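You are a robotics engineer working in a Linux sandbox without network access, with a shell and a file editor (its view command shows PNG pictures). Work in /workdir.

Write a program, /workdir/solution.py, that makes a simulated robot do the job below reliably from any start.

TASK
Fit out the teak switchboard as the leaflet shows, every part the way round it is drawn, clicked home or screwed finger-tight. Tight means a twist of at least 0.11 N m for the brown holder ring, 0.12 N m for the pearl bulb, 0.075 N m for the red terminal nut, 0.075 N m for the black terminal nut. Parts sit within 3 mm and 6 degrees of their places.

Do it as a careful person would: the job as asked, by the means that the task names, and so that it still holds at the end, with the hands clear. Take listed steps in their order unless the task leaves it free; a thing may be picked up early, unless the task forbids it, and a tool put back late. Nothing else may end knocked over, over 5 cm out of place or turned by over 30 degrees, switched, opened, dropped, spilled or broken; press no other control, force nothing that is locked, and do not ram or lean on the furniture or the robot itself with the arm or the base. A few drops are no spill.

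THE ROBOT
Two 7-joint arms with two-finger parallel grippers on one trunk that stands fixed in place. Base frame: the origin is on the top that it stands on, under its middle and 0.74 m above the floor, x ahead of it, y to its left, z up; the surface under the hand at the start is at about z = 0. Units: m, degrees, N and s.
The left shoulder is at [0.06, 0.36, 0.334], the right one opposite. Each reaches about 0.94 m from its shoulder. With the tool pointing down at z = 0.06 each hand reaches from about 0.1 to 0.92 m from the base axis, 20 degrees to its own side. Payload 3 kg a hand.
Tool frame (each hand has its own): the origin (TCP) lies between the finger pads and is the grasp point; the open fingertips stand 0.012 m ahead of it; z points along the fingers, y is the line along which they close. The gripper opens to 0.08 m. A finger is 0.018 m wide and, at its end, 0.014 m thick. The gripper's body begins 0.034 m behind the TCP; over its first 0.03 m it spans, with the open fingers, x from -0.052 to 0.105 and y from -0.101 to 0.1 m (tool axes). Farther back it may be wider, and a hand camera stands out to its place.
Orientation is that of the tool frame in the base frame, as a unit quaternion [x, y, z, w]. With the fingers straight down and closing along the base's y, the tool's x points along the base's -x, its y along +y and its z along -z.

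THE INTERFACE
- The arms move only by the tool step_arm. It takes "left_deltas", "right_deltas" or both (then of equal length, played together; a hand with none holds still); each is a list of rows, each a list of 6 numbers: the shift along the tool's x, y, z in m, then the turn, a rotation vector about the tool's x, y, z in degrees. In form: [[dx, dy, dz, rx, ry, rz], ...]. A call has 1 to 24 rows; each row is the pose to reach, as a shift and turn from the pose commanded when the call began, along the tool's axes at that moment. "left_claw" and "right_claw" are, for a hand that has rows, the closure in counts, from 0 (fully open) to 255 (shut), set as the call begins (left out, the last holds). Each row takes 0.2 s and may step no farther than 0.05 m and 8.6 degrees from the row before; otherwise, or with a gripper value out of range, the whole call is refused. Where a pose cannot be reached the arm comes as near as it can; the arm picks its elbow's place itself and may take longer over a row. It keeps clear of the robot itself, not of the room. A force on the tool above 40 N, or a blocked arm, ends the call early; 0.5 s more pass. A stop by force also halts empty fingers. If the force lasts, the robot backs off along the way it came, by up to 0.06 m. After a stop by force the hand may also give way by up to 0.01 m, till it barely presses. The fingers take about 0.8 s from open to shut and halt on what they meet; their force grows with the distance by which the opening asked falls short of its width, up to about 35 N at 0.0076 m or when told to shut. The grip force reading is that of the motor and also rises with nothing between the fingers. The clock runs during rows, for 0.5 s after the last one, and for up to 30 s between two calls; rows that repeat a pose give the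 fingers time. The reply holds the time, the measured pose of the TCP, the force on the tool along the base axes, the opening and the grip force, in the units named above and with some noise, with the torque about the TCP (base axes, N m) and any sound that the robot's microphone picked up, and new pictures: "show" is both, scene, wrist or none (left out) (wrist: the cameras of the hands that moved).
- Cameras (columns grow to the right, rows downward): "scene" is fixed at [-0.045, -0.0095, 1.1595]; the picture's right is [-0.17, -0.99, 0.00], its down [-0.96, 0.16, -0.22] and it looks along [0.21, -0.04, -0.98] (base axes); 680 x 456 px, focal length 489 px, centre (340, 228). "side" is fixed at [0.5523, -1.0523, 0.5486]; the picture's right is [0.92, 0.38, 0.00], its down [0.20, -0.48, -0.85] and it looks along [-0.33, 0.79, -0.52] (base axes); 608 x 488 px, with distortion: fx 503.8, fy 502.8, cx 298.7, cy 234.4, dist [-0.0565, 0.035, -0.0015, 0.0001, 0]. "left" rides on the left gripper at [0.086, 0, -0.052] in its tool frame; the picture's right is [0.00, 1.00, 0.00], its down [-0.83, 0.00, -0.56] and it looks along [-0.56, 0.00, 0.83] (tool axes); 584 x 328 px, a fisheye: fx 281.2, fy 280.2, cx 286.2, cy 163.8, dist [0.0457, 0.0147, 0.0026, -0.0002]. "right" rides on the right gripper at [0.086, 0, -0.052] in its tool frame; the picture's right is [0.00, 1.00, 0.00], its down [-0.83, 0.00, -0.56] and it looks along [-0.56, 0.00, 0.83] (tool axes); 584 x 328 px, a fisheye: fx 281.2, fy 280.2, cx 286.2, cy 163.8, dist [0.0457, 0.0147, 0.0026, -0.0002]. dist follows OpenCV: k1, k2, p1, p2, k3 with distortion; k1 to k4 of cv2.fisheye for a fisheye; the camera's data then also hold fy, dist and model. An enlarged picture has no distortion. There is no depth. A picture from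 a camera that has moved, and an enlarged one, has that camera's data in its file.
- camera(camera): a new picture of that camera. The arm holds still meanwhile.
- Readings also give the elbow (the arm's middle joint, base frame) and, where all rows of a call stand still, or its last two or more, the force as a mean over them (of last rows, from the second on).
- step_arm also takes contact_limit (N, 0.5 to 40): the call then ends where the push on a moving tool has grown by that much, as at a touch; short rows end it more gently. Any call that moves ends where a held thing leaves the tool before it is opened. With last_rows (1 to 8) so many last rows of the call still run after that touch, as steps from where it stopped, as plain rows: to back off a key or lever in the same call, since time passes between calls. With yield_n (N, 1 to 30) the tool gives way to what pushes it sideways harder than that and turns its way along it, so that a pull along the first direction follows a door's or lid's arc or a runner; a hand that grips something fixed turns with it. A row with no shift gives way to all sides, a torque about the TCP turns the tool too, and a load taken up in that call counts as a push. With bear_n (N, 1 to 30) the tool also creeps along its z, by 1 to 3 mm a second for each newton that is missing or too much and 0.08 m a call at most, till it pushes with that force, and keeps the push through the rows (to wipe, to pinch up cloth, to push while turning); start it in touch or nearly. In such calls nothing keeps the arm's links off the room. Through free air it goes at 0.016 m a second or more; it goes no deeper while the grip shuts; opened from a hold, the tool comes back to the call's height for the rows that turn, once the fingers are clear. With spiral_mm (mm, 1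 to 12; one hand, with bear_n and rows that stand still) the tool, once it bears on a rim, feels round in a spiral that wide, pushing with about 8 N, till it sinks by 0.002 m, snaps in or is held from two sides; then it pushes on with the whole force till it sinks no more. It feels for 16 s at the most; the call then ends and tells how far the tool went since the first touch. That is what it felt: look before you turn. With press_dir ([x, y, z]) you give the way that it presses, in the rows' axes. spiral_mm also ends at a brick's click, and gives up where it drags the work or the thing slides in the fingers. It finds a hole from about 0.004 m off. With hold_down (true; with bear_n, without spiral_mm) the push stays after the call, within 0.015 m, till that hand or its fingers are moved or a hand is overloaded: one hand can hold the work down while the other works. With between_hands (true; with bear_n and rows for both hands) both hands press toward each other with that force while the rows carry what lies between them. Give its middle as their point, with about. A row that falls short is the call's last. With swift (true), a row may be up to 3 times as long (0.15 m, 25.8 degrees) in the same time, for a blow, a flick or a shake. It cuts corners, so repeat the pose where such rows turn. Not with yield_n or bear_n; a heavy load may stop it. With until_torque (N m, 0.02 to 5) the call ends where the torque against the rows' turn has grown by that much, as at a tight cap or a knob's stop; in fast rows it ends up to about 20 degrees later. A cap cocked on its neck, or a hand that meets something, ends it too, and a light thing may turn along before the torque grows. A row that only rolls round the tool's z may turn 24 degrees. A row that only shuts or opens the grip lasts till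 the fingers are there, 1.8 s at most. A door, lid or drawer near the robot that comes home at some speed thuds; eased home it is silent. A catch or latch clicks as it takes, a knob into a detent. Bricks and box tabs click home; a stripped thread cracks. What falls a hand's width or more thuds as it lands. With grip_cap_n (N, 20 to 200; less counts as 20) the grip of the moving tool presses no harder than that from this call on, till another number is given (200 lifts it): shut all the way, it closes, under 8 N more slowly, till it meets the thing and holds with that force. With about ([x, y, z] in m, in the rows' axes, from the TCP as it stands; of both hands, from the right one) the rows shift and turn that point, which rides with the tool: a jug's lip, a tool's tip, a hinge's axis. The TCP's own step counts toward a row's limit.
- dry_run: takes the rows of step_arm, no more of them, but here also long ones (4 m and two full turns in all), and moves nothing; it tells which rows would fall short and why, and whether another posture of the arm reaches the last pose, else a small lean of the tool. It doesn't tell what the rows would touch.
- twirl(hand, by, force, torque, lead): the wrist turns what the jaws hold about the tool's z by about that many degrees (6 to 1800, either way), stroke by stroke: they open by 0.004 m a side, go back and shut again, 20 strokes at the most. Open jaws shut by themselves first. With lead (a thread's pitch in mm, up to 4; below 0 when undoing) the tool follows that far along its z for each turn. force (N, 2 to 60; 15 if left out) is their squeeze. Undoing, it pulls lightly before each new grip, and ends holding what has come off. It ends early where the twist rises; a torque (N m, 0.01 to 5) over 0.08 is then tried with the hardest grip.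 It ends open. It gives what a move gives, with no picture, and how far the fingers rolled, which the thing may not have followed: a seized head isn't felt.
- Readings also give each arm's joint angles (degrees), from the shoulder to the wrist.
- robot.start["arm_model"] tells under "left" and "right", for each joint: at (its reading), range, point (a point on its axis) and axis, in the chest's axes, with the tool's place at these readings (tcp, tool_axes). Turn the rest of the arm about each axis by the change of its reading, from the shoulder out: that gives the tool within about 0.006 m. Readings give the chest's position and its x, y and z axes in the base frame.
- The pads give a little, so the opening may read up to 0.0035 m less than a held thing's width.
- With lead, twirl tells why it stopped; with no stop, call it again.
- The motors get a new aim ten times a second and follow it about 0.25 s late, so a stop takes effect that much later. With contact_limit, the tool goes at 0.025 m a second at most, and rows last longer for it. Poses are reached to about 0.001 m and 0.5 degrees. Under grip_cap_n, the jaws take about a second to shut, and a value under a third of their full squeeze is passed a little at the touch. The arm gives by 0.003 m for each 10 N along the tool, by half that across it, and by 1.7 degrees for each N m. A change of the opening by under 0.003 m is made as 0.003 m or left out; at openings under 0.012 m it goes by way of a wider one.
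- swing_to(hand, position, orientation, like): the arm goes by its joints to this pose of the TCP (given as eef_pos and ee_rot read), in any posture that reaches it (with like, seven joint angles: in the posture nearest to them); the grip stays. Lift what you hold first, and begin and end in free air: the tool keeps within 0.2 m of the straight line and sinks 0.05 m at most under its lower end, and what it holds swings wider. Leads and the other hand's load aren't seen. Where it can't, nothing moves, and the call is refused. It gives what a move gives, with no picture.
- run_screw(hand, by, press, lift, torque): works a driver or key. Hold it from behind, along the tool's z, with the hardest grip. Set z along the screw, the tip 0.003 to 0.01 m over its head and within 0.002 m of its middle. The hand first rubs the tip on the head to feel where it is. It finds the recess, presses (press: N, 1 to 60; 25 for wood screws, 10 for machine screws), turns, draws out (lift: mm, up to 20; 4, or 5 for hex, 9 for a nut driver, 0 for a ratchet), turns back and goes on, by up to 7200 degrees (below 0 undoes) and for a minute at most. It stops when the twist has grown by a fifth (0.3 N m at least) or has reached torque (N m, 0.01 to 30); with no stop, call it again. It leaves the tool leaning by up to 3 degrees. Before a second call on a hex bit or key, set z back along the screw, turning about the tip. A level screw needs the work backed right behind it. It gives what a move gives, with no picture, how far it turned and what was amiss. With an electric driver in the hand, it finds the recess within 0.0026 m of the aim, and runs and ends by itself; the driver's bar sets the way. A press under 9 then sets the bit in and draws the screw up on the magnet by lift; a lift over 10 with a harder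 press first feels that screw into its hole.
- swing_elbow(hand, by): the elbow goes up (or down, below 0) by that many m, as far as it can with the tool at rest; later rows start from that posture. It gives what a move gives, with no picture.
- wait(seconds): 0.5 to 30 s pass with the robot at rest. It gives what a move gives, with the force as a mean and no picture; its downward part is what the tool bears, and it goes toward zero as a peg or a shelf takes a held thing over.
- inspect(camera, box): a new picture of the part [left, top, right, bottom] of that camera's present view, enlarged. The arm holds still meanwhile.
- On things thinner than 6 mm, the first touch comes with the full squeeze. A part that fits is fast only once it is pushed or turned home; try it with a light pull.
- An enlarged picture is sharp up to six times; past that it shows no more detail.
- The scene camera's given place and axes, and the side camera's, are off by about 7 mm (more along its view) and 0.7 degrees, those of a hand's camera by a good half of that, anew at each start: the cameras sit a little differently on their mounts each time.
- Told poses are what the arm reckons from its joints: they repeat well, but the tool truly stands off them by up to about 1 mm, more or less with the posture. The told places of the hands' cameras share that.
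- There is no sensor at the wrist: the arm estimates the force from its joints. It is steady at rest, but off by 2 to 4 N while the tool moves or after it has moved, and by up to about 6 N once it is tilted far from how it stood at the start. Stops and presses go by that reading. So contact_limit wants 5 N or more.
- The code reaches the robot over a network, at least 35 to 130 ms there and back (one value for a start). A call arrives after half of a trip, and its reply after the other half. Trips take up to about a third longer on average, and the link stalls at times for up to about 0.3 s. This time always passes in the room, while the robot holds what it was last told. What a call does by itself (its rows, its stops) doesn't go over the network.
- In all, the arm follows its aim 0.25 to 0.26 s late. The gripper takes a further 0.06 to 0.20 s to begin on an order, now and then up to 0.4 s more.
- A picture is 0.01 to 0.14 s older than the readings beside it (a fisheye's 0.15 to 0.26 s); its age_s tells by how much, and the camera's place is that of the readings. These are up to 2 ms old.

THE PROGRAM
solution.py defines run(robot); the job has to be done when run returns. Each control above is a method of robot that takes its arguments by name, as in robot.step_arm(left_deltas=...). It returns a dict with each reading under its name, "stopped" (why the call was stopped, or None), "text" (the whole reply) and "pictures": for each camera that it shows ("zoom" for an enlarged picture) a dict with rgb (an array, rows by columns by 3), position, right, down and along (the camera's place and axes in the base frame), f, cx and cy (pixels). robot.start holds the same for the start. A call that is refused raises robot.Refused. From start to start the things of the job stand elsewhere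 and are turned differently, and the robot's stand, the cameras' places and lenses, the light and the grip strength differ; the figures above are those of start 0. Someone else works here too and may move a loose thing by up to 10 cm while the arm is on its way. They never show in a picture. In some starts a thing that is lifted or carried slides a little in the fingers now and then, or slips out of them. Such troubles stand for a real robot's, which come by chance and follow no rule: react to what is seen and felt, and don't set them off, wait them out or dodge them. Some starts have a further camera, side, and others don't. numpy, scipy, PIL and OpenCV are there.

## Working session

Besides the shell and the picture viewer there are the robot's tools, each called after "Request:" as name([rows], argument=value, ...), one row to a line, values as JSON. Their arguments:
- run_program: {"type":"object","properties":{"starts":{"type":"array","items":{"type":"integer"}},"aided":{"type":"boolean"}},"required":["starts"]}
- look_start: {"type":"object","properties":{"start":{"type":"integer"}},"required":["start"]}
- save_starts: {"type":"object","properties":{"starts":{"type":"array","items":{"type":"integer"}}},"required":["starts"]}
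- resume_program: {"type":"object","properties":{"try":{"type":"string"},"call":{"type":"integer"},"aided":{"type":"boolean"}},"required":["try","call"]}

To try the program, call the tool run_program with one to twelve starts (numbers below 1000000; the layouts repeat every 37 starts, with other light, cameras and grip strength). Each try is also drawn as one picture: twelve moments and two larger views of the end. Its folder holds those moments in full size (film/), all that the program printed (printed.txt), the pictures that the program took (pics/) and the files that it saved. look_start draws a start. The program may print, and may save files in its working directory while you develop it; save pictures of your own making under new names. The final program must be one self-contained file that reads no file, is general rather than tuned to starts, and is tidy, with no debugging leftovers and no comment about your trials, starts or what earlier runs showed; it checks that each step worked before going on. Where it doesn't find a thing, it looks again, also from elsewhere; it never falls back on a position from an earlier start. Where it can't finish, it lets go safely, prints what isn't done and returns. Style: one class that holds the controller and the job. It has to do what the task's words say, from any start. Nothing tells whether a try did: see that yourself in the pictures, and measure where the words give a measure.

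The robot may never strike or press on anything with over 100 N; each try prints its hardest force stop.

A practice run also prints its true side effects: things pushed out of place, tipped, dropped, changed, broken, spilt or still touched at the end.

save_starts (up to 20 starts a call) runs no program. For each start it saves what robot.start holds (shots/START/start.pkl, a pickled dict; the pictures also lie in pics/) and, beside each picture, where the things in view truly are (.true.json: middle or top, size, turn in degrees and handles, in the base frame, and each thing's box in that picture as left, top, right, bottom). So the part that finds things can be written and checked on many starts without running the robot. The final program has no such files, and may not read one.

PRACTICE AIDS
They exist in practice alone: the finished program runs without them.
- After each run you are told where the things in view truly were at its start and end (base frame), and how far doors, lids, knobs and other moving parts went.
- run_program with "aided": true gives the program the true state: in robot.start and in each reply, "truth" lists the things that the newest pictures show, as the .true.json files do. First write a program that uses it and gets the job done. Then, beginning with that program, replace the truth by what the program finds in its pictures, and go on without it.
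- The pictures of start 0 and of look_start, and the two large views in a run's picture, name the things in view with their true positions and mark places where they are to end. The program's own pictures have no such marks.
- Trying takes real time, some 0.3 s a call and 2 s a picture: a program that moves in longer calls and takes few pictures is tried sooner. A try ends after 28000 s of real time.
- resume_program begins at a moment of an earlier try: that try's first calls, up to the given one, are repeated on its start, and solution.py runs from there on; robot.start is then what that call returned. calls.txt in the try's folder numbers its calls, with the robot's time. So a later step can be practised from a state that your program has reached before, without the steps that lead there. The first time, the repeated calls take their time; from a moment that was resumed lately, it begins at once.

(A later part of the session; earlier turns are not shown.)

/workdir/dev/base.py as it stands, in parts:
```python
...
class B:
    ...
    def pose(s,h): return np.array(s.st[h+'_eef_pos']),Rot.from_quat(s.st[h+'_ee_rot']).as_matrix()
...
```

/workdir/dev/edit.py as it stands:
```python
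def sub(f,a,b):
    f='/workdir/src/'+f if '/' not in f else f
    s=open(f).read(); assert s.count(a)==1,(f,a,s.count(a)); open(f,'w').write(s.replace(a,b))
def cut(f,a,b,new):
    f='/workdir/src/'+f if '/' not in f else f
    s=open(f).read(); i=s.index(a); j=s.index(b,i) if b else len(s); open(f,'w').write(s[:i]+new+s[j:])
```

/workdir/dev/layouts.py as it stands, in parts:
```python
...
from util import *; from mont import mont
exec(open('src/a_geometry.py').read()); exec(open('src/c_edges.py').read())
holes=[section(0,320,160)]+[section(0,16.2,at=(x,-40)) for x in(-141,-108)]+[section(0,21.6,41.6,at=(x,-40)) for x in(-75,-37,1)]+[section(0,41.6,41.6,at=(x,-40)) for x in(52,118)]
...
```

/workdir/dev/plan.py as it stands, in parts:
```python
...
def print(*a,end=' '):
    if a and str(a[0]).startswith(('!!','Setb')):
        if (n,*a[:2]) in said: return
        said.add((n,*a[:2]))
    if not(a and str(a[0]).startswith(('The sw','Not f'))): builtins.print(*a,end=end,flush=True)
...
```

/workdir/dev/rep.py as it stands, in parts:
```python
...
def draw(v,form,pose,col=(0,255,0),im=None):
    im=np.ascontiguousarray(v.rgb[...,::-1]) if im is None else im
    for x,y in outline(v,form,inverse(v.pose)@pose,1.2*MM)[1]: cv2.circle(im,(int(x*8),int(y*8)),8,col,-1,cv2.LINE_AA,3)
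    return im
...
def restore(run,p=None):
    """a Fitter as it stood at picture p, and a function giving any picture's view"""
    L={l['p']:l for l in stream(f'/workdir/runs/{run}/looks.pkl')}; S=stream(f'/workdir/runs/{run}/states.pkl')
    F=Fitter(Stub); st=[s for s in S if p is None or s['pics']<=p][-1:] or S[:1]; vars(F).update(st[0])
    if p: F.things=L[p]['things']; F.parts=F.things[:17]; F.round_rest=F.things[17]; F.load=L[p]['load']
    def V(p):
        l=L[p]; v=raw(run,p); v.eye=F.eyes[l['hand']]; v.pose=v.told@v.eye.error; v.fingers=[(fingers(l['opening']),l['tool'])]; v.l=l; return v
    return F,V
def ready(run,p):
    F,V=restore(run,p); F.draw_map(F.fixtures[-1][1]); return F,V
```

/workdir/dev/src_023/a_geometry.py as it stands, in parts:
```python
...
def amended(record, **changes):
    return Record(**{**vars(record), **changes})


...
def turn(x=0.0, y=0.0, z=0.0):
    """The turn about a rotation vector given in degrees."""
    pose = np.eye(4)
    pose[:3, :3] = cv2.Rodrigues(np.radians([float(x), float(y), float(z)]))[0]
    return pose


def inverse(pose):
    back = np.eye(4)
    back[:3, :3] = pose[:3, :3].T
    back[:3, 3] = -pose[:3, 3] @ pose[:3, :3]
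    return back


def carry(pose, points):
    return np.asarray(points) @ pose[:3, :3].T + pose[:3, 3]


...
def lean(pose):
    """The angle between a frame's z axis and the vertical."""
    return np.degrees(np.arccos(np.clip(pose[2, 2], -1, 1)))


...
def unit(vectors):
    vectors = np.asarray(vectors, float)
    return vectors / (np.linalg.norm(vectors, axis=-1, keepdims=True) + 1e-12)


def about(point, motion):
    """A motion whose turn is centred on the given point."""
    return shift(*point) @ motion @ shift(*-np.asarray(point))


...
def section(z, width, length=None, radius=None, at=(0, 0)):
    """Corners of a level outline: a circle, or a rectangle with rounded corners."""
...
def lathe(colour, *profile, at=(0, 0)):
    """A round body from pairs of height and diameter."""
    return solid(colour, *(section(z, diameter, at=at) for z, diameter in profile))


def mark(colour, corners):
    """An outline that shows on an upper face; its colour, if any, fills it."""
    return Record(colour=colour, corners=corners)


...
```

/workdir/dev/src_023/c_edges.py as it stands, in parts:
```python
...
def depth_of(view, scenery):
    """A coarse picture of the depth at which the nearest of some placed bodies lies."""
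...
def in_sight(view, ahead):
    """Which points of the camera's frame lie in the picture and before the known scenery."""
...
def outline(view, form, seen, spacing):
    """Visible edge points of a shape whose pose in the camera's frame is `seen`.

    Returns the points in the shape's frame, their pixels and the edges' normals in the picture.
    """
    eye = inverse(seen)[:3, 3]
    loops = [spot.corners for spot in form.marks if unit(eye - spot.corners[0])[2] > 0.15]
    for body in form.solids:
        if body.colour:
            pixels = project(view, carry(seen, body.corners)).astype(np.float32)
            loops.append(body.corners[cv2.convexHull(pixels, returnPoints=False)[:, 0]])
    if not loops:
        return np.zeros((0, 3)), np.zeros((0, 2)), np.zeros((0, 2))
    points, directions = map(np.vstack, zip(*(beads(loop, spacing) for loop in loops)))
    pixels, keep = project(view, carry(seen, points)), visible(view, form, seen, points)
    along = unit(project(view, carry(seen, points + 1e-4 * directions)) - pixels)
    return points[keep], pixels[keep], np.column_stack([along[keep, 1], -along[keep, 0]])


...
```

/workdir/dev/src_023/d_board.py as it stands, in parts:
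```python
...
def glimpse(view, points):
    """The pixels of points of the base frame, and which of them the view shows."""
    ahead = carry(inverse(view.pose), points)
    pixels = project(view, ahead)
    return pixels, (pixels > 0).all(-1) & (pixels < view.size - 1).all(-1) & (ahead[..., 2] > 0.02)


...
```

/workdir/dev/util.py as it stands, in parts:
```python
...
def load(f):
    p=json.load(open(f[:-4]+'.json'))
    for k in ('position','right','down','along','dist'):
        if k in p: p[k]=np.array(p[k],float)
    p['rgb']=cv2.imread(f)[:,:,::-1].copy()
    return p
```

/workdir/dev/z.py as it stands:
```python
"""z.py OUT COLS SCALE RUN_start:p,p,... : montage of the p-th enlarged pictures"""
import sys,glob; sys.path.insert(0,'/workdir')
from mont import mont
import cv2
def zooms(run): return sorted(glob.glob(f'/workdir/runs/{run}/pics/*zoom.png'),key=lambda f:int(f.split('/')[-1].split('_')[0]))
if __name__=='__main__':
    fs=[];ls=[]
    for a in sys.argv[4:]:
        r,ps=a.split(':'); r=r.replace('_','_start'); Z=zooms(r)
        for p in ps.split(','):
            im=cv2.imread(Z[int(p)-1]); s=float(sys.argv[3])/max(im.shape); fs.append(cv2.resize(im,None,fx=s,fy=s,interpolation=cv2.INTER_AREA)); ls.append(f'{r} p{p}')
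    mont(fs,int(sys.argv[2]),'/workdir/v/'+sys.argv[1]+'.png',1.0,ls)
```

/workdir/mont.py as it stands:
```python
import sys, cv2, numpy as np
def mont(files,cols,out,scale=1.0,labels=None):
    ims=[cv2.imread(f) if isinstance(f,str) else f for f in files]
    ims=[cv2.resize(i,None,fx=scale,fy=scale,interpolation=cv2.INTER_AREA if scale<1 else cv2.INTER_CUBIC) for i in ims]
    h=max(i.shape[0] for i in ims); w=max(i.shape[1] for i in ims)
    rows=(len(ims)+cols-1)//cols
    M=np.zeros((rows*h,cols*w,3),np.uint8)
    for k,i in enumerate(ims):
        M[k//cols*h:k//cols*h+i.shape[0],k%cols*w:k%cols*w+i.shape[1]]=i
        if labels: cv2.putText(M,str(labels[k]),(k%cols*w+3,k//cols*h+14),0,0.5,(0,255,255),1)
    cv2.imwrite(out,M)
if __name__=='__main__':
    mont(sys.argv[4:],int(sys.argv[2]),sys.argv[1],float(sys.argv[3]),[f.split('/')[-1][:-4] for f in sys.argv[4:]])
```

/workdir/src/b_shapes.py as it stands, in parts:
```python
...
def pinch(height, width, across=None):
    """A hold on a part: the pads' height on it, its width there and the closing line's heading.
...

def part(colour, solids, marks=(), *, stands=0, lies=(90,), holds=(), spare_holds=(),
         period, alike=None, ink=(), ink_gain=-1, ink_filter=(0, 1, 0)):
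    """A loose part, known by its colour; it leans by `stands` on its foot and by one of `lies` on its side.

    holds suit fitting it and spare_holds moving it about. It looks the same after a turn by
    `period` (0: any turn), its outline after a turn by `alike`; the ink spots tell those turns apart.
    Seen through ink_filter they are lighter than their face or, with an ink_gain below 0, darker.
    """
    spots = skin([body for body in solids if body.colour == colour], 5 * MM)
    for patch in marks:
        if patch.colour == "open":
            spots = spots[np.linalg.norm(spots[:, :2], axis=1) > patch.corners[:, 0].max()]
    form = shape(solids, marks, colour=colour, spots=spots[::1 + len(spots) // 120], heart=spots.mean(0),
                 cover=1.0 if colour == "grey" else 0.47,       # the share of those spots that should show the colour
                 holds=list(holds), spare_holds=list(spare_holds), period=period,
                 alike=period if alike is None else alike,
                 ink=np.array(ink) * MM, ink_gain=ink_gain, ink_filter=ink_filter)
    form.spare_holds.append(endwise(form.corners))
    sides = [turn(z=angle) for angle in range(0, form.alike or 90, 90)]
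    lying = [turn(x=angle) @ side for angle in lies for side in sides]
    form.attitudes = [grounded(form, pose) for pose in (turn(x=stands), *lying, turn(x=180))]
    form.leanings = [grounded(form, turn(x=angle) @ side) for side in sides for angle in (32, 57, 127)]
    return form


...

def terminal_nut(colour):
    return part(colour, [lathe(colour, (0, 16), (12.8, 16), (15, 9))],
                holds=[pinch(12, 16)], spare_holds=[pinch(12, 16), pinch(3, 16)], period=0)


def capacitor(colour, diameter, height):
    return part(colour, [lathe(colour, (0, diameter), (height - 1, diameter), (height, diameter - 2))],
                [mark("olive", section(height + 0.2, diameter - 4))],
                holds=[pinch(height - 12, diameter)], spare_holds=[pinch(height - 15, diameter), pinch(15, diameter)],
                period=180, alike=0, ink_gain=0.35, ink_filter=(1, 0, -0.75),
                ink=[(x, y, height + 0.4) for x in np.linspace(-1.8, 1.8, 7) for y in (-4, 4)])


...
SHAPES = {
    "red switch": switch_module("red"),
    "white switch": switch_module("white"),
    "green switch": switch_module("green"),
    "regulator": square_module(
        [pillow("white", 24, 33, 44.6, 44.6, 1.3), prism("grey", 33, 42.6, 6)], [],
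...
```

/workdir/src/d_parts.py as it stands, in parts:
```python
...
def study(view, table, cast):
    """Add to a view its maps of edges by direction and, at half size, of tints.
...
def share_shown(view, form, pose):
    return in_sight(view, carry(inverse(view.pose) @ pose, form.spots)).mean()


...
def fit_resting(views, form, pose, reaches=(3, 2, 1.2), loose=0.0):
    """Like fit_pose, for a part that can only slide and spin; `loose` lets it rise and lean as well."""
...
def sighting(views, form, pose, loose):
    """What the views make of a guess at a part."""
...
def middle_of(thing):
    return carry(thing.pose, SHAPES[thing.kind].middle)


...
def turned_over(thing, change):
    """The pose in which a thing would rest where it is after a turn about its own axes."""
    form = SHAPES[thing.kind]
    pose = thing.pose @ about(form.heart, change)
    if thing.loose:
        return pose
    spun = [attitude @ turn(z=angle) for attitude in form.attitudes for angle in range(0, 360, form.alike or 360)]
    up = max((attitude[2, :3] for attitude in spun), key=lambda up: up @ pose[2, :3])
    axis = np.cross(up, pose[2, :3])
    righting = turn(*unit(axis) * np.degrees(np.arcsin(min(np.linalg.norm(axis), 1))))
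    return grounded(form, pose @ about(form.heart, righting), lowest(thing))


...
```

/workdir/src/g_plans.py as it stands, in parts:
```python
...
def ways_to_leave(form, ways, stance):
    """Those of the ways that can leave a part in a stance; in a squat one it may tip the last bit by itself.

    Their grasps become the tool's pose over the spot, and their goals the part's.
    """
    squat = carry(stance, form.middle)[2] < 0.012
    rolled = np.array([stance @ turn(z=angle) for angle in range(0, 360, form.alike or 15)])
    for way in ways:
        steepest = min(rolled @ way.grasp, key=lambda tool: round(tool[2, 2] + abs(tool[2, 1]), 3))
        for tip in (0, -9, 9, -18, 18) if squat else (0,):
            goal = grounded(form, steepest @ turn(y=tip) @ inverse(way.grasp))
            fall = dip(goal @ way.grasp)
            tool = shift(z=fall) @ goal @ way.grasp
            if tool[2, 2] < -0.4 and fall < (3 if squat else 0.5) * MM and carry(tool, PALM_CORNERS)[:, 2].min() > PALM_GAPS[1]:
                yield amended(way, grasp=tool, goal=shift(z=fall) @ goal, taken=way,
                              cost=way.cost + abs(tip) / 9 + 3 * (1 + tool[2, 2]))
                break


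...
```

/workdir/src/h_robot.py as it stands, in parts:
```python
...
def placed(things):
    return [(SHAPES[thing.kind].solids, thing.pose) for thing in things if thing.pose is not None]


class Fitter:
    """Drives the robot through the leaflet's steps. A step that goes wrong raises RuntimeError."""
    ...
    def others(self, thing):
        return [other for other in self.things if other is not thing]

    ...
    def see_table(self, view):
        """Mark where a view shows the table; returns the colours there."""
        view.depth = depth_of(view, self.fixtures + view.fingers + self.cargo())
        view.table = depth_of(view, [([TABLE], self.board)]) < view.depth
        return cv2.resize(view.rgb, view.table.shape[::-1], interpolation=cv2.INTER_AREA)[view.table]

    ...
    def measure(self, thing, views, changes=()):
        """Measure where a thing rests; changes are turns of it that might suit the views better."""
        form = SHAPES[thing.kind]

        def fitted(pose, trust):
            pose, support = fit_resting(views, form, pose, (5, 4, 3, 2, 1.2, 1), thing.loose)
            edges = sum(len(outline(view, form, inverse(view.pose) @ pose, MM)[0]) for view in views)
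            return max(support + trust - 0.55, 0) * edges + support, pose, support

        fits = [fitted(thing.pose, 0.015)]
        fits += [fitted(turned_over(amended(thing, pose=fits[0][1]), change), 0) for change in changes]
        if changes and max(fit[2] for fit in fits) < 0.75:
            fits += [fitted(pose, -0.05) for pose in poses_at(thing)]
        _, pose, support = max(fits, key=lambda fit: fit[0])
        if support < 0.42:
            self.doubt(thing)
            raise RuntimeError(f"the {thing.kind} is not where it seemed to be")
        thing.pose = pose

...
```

```bash
cd /workdir; cat > /tmp/a.py <<'E'
exec(open('/workdir/dev/rep.py').read())
F,V=ready('024_start380',139)
P=np.array([0.435,0.49,0.007]); ims=[];ls=[]
for p in range(124,172):
    v=V(p); px,ok=glimpse(v,P)
    if ok:
        im=np.ascontiguousarray(v.rgb[...,::-1]); cv2.circle(im,tuple(int(a) for a in px),22,(0,255,0),1)
        F.see_table(v); print(p,px,in_sight(v,carry(inverse(v.pose),P)[None]))
        ims.append(cv2.resize(im,(400,400),interpolation=cv2.INTER_AREA)); ls.append(str(p))
print(carry(inverse(F.fixtures[-1][1]),P), carry(inverse(F.board),P), F.round_rest.pose[:3,3])
mont(ims,4,'/workdir/v/a.png',1.0,ls)
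E
python /tmp/a.py
```

```text
126 [488.35 147.24] [ True]
127 [408.54 408.19] [ True]
128 [208.78 188.47] [ True]
129 [ 14.09 310.71] [ True]
131 [577.77 564.32] [False]
148 [399.72 183.83] [ True]
149 [332.48 422.22] [ True]
150 [119.96 161.08] [ True]
158 [562.11  99.83] [ True]
159 [469.09 381.65] [ True]
160 [279.99 197.4 ] [ True]
161 [ 65.98 354.56] [ True]
[-0.62 -0.09  0.01] [-0.62  0.1  -0.03] [ 0.43  0.2  -0.  ]
```

View /workdir/v/a.png

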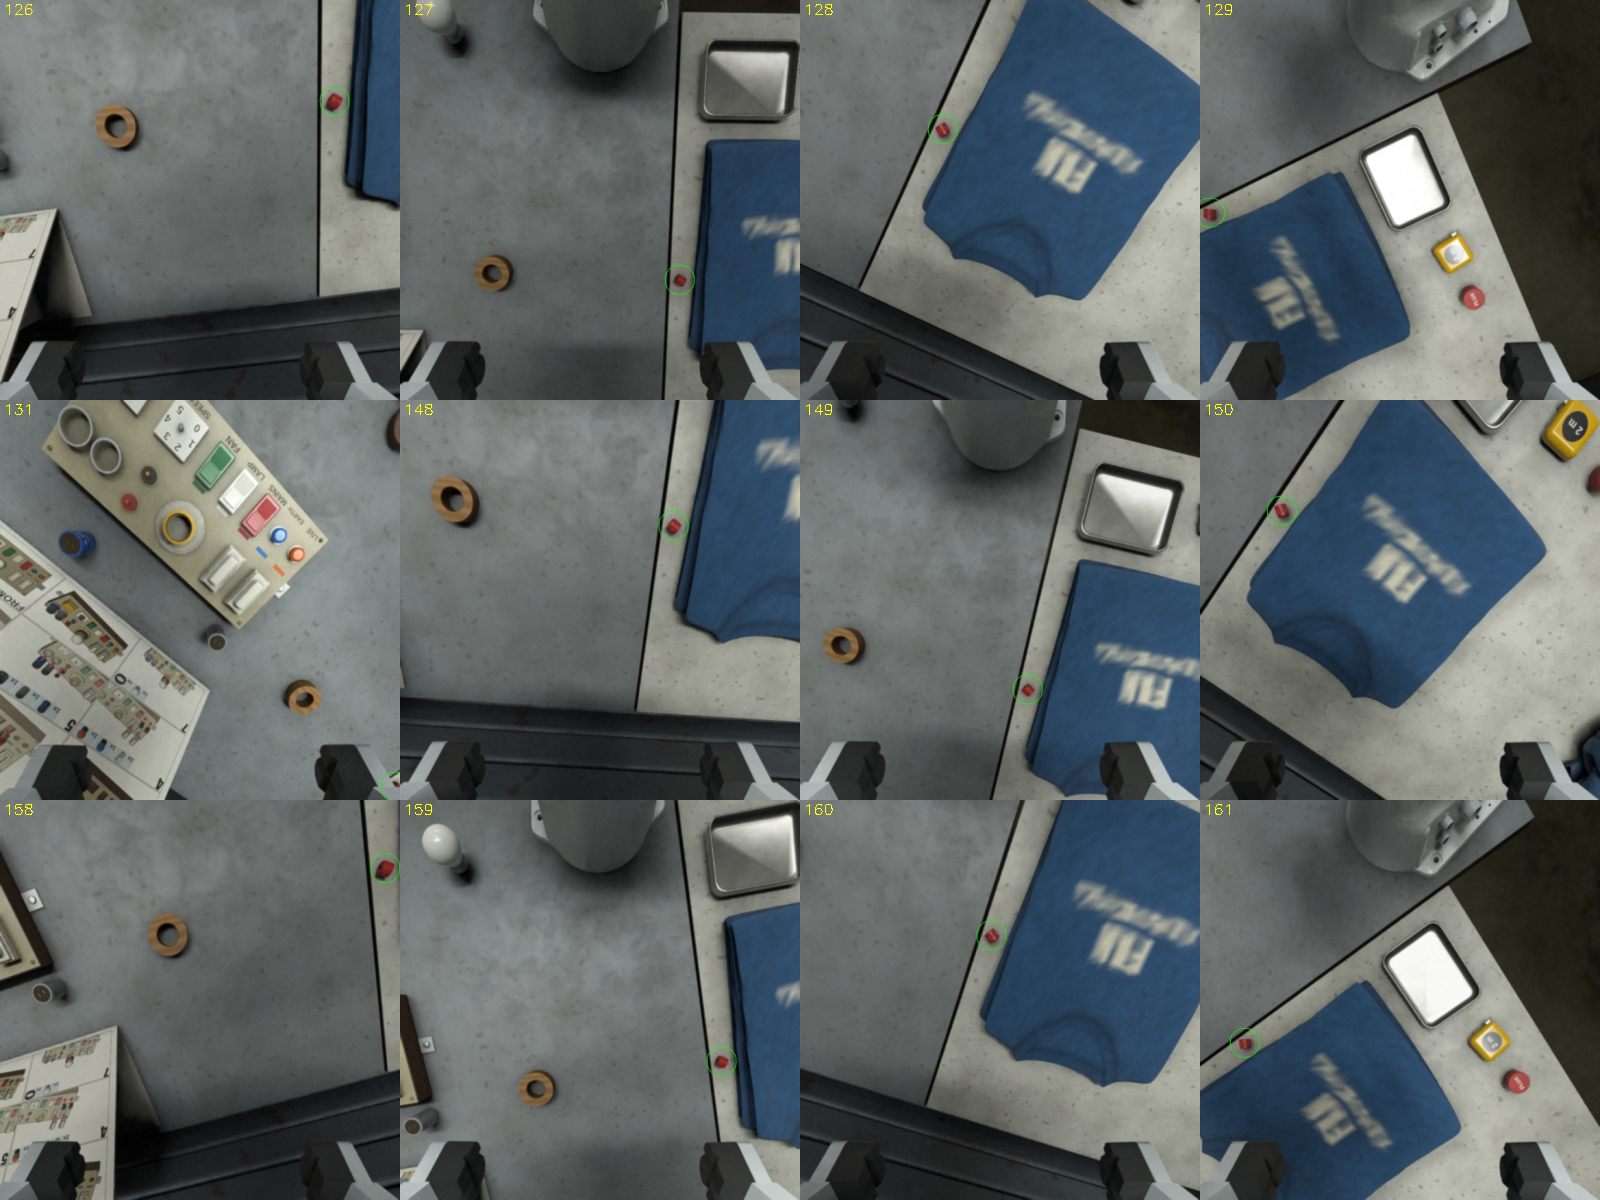

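```bash
cd /workdir; cat > dev/nuts.py <<'E'
"""close looks at nuts / knobs -> dev/nuts.pkl"""
exec(open('/workdir/dev/rep.py').read())
out=[]
for run in sorted(os.listdir('/workdir/runs')):
    if run[:3] not in ('019','021','023','024') or not os.path.exists(f'/workdir/runs/{run}/states.pkl'): continue
    todo=[]
    for l in open(f'/workdir/runs/{run}/log.txt'):
        m=re.match(r'\[\d+ p(\d+) \d+s\] PICK (.* nut) (left|right) ',l)
        if m: todo+=[(int(m[1])+2,m[2])]
    if not todo: continue
    F,V=restore(run,30)
    for p,kind in sorted(set(todo)):
        try: v=V(p)
        except (KeyError,IndexError): continue
        F.things=v.l['things']
        c=[t for t in F.things if t.kind==kind and t.pose is not None and not t.fitted and glimpse(v,middle_of(t))[1]]
        if not c or v.l['load'] or v.f<700: continue
        t=c[0]; v.depth=depth_of(v,F.fixtures+v.fingers+placed(F.others(t)))
        if share_shown(v,SHAPES[kind],t.pose)<.5: continue
        v.l=None; out.append((run,p,t,v))
pickle.dump(out,open('/workdir/dev/nuts.pkl','wb')); print(len(out),sum(o[2].tumbled for o in out))
S=[o for o in out if o[2].tumbled]
mont([cv2.resize(np.ascontiguousarray(o[3].rgb[150:434,150:434,::-1]),(190,190),interpolation=cv2.INTER_AREA) for o in S],9,'/workdir/v/a.png',1.0,[f'{o[0][1:3]}_{o[0][9:]} {o[1]} {lean(o[2].pose):.0f}' for o in S])
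E
python dev/nuts.py
```

```text
150 41
```

View /workdir/v/a.png

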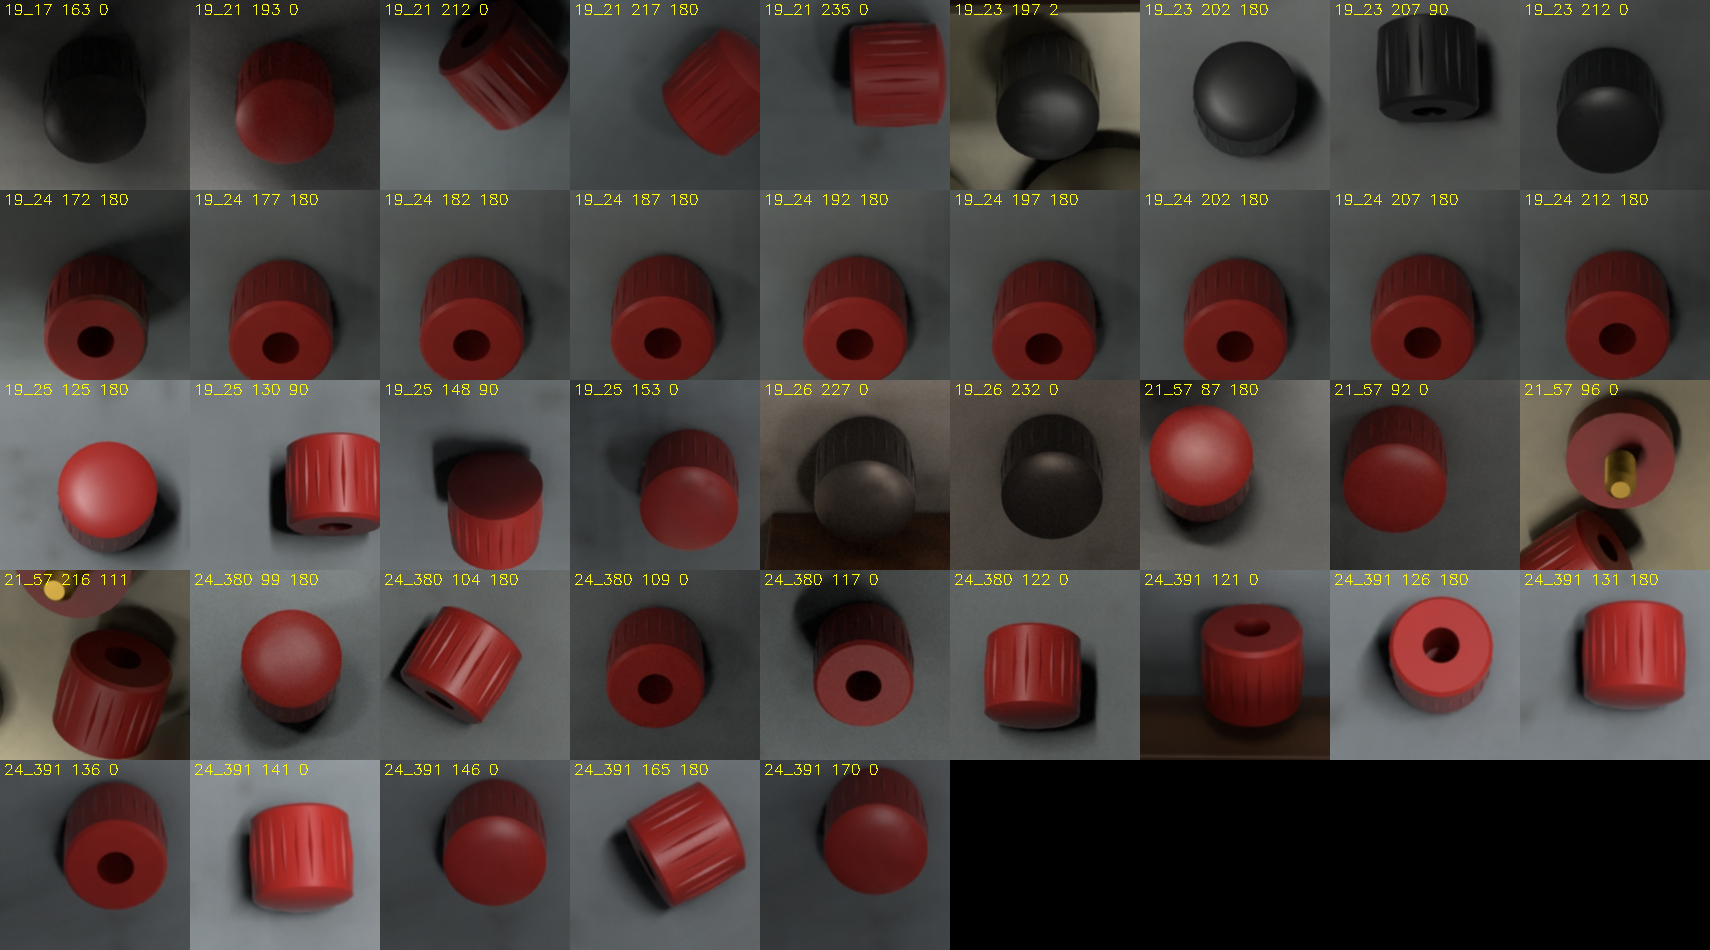

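```bash
cd /workdir; cp -r src dev/src_024; cat > dev/t_nuts.py <<'E'
exec(open('/workdir/dev/rep.py').read())
S=[o for o in pickle.load(open('/workdir/dev/nuts.pkl','rb')) if o[2].tumbled]
lab='U U (-1,-1) ? (-1,0) U U (0,1) U D D D D D D D D D U (0,1) (0,1) U U U U U ? (0,-1) U (-1,1) D D (0,-1) (0,-1) D (0,-1) D (0,-1) U (-1,1) U'.split()
F=Fitter(Stub); bad=0; ims=[];ls=[]
for (run,p,t0,v),L in zip(S,lab):
    if L=='?' : continue
    res=[]
    for flip in (0,180):
        t=amended(t0); t.pose=turned_over(t,turn(y=flip))
        try: F.measure(t,[v],[turn(y=180)])
        except RuntimeError: res.append('lost'); continue
        l=lean(t.pose); d=unit(glimpse(v,t.pose[:3,3])[0]-glimpse(v,carry(t.pose,(0,0,.015)))[0])
        ok= l<30 if L=='U' else l>150 if L=='D' else (30<l<150 and d@unit(eval(L))>.5)
        res.append('ok' if ok else f'BAD{l:.0f}'); bad+=not ok
    s=fit_resting([v],SHAPES[t.kind],t.pose,(1.2,1),t.loose)[1]
    if res!=['ok','ok']: print(run,p,L,res,round(s,2))
    ims.append(cv2.resize(draw(v,SHAPES[t.kind],t.pose)[150:434,150:434],(190,190),interpolation=cv2.INTER_AREA)); ls.append(f'{p} {s:.2f}')
print('bad',bad); mont(ims,9,'/workdir/v/a.png',1.0,ls)
E
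OMP_NUM_THREADS=1 python dev/t_nuts.py
python - <<'E'
exec(open('/workdir/dev/edit.py').read())
sub('a_geometry.py','''def mark(colour, corners):
    """An outline that shows on an upper face; its colour, if any, fills it."""
    return Record(colour=colour, corners=corners)''','''def mark(colour, corners, facing=1):
    """An outline that shows on an upper face or, facing -1, on a lower one; its colour, if any, fills it."""
    return Record(colour=colour, corners=corners, facing=facing)''')
sub('c_edges.py','if unit(eye - spot.corners[0])[2] > 0.15]','if spot.facing * unit(eye - spot.corners[0])[2] > 0.15]')
sub('b_shapes.py','''    return part(colour, [lathe(colour, (0, 16), (12.8, 16), (15, 9))],
''','''    return part(colour, [lathe(colour, (0, 14.8), (0.6, 16), (12.8, 16), (14.3, 10), (15, 3))],
                [mark(None, section(12.8, 16)), mark(None, section(0, 14.8), -1)] + 2 * [mark("black", section(0, 5.6), -1)],
''')
sub('d_parts.py','for angle in range(0, 360, form.alike or 360)]','for angle in range(0, 360, form.alike or 15)]')
E
OMP_NUM_THREADS=1 python dev/t_nuts.py
```

```text
019_start17 163 U ['ok', 'BAD180'] 0.93
019_start23 197 U ['BAD178', 'ok'] 0.93
019_start23 202 U ['BAD180', 'ok'] 0.98
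019_start23 207 (0,1) ['ok', 'BAD90'] 0.88
019_start23 212 U ['ok', 'BAD180'] 1.0
019_start24 172 D ['ok', 'BAD0'] 1.0
019_start24 177 D ['ok', 'BAD0'] 1.0
019_start24 182 D ['ok', 'BAD0'] 1.0
019_start24 187 D ['ok', 'BAD0'] 1.0
019_start24 192 D ['ok', 'BAD0'] 1.0
019_start24 197 D ['ok', 'BAD0'] 1.0
019_start24 202 D ['ok', 'BAD0'] 1.0
019_start24 207 D ['ok', 'BAD0'] 1.0
019_start24 212 D ['ok', 'BAD0'] 1.0
019_start25 125 U ['BAD180', 'ok'] 1.0
019_start25 130 (0,1) ['ok', 'BAD90'] 0.88
019_start25 148 (0,1) ['ok', 'BAD90'] 0.98
019_start25 153 U ['ok', 'BAD180'] 1.0
019_start26 227 U ['ok', 'BAD180'] 0.98
019_start26 232 U ['ok', 'BAD180'] 1.0
021_start57 216 (0,-1) ['ok', 'BAD86'] 1.0
024_start380 99 U ['BAD180', 'ok'] 1.0
024_start380 104 (-1,1) ['BAD90', 'BAD90'] 0.96
024_start380 109 D ['BAD0', 'ok'] 1.0
024_start380 122 (0,-1) ['BAD90', 'BAD90'] 1.0
024_start391 121 (0,-1) ['BAD180', 'BAD180'] 0.88
024_start391 131 (0,-1) ['BAD90', 'BAD90'] 0.96
024_start391 146 U ['ok', 'BAD180'] 1.0
bad 32
019_start24 177 D ['BAD0', 'BAD0'] 0.96
019_start24 182 D ['BAD0', 'BAD0'] 0.96
019_start24 187 D ['BAD0', 'BAD0'] 0.96
019_start24 192 D ['BAD0', 'BAD0'] 0.93
019_start24 197 D ['BAD0', 'BAD0'] 0.94
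019_start24 202 D ['BAD0', 'BAD0'] 0.96
019_start24 207 D ['BAD0', 'BAD0'] 0.91
019_start24 212 D ['BAD0', 'BAD0'] 0.89
019_start25 130 (0,1) ['BAD90', 'BAD90'] 0.96
024_start380 104 (-1,1) ['BAD90', 'BAD90'] 0.97
024_start380 109 D ['BAD0', 'ok'] 0.86
024_start391 121 (0,-1) ['BAD90', 'BAD90'] 0.99
024_start391 126 D ['ok', 'BAD0'] 0.98
024_start391 136 D ['BAD0', 'BAD0'] 0.91
024_start391 165 (-1,1) ['BAD90', 'BAD90'] 0.82
bad 28
```

View /workdir/v/a.png

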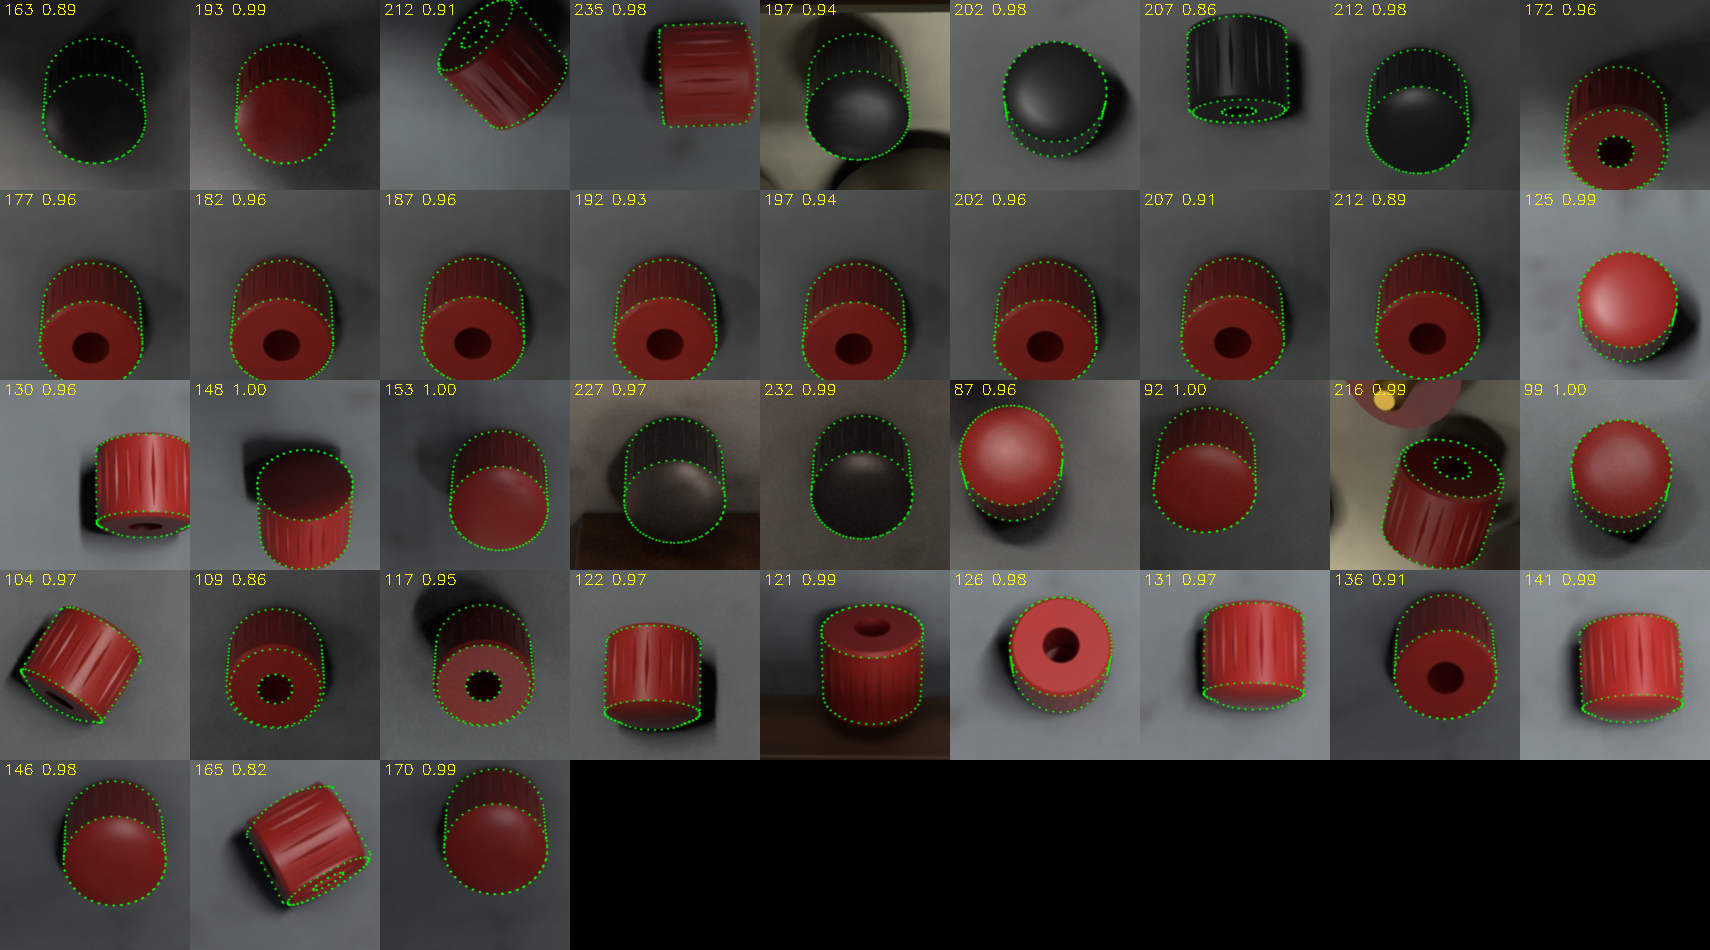

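```bash
cd /workdir; for v in "0.5 2" "0.5 3" "0.3 3" "0.7 3" "0.5 4"; do set -- $v; python - $1 $2 <<'E'
import sys
exec(open('/workdir/dev/edit.py').read())
z,n=sys.argv[1:]
cut('b_shapes.py','def terminal_nut','                holds=[pinch(12, 16)]',f'''def terminal_nut(colour):
    hole = {n} * [mark("black", section(0, 5.6), -1)]         # it counts for more, as little else tells the ends apart
    return part(colour, [lathe(colour, (0, 15), ({z}, 16), (12.8, 16), (14.3, 10), (15, 3))],
                [mark(None, section(12.8, 16)), mark(None, section({z}, 16), -1), *hole],
''')
E
echo == $v; OMP_NUM_THREADS=1 python dev/t_nuts.py; done
```

```text
== 0.5 2
019_start25 130 (0,1) ['BAD90', 'BAD90'] 0.96
024_start380 104 (-1,1) ['BAD90', 'BAD90'] 0.99
bad 4
== 0.5 3
019_start25 130 (0,1) ['BAD90', 'BAD90'] 0.96
bad 2
== 0.3 3
019_start25 130 (0,1) ['BAD90', 'BAD90'] 0.95
024_start391 121 (0,-1) ['BAD0', 'BAD0'] 0.77
bad 4
== 0.7 3
019_start25 130 (0,1) ['BAD90', 'BAD90'] 0.64
bad 2
== 0.5 4
019_start25 130 (0,1) ['BAD90', 'BAD90'] 0.96
bad 2
```

```bash
cd /workdir; sed -i 's/hole = 4 \*/hole = 3 */' src/b_shapes.py; nproc; cat > /tmp/b.py <<'E'
exec(open('/workdir/dev/rep.py').read())
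old={k:part(c,[lathe(c,(0,16),(12.8,16),(15,9))],period=0) for k,c in (('red nut','red'),('black nut','black'))}
for run in sys.argv[1:]:
    F,V=ready(run,21); views=[V(p) for p in range(1,21)]; views=[v for v in views if v.f<700 ]
    for v in views: F.see_table(v); study(v,v.table,v.eye.grey)
    o=[]
    T={t.kind:t for t in F.things}
    for k,at in (('red nut','red nut'),('black nut','black nut'),('black nut','knob'),('knob','black nut'),('knob','knob')):
        if T[at].pose is None: continue
        o.append(' '.join(f'{sighting(views,f,T[at].pose,0).merit:.2f}' for f in (old.get(k),SHAPES[k]) if f))
    print(run,' | '.join(o),flush=True)
E
ls runs | grep -E "^02[34]" | OMP_NUM_THREADS=1 xargs -P 4 -n 6 python /tmp/b.py
```

```text
2
024_start389 0.93 0.94 | 0.89 0.82 | 0.30 0.25 | 0.25 | 0.89
024_start380 0.94 0.95 | 0.93 0.85 | 0.31 0.29 | 0.20 | 0.83
023_start376 0.95 0.95 | 0.89 0.81 | 0.27 0.25 | 0.15 | 0.88
023_start370 0.96 0.95 | 0.87 0.80 | 0.26 0.22 | 0.30 | 0.72
024_start390 0.95 0.96 | 0.86 0.78 | 0.30 0.27 | 0.18 | 0.81
023_start377 0.94 0.94 | 0.87 0.79 | 0.26 0.24 | 0.21 | 0.91
024_start381 0.96 0.97 | 0.91 0.84 | 0.29 0.28 | 0.29 | 0.82
023_start371 0.95 0.95 | 0.84 0.76 | 0.29 0.27 | 0.23 | 0.85
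024_start391 0.97 0.96 | 0.94 0.85 | 0.31 0.28 | 0.22 | 0.83
024_start383 0.95 0.96 | 0.72 0.67 | 0.25 0.24 | 0.18 | 0.70
023_start378 0.94 0.95 | 0.92 0.83 | 0.34 0.28 | 0.17 | 0.86
023_start372 0.96 0.96 | 0.85 0.77 | 0.25 0.24 | 0.15 | 0.81
024_start384 0.90 0.91 | 0.81 0.72 | 0.29 0.27 | 0.16 | 0.85
024_start392 0.94 0.94 | 0.75 0.71 | 0.30 0.28 | 0.45 | 0.86
023_start373 0.96 0.96 | 0.90 0.82 | 0.30 0.24 | 0.20 | 0.82
023_start379 0.96 0.96 | 0.91 0.83 | 0.31 0.27 | 0.20 | 0.87
024_start386 0.93 0.91 | 0.85 0.77 | 0.22 0.20 | 0.15 | 0.69
024_start394 0.93 0.93 | 0.82 0.77 | 0.37 0.32 | 0.25 | 0.80
023_start382 0.97 0.98 | 0.86 0.77 | 0.27 0.23 | 0.25 | 0.80
023_start374 0.91 0.91 | 0.91 0.87 | 0.26 0.22 | 0.20 | 0.77
024_start387 0.96 0.95 | 0.87 0.80 | 0.22 0.19 | 0.19 | 0.75
024_start395 0.93 0.93 | 0.86 0.76 | 0.31 0.27 | 0.15 | 0.80
023_start375 0.94 0.93 | 0.93 0.79 | 0.23 0.18 | 0.19 | 0.85
023_start385 0.75 0.73 | 0.87 0.83 | 0.25 0.21 | 0.18 | 0.80
```

```bash
cd /workdir; python - <<'E'
exec(open('/workdir/dev/edit.py').read())
cut('b_shapes.py','def terminal_nut','def capacitor','''def end_marks(width, rim, hole):
    """Both rims of a squat round part, and the hole in its foot, which counts threefold."""
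    return [mark(None, section(rim, width)), mark(None, section(0.5, width), -1)] + 3 * [mark(None, section(0, hole), -1)]


def terminal_nut(colour):
    return part(colour, [lathe(colour, (0, 15), (0.5, 16), (12.8, 16), (14.3, 10), (15, 3))], ends=end_marks(16, 12.8, 5.6),
                holds=[pinch(12, 16)], spare_holds=[pinch(12, 16), pinch(3, 16)], period=0)


''')
sub('b_shapes.py','''def part(colour, solids, marks=(), *, stands=0,''','''def part(colour, solids, marks=(), *, ends=(), stands=0,''')
sub('b_shapes.py','''    holds suit fitting it and spare_holds moving it about. It looks''','''    ends are further marks, which tell from close by which way up it is.
    holds suit fitting it and spare_holds moving it about. It looks''')
sub('b_shapes.py','''                 holds=list(holds), spare_holds''','''                 ends=list(ends), holds=list(holds), spare_holds''')
sub('h_robot.py','''        form = SHAPES[thing.kind]

        def fitted(pose, trust):''','''        form = SHAPES[thing.kind]
        if changes:
            form = amended(form, marks=form.marks + form.ends)

        def fitted(pose, trust):''')
E
OMP_NUM_THREADS=1 python dev/t_nuts.py; sed -e 's/(.\* nut)/(knob|holder ring)/; s/nuts.pkl/knobs.pkl/; s/150:434,150:434/100:484,100:484/' dev/nuts.py > dev/knobs.py; python dev/knobs.py
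```

```text
019_start25 130 (0,1) ['BAD90', 'BAD90'] 0.96
bad 2
128 8
```

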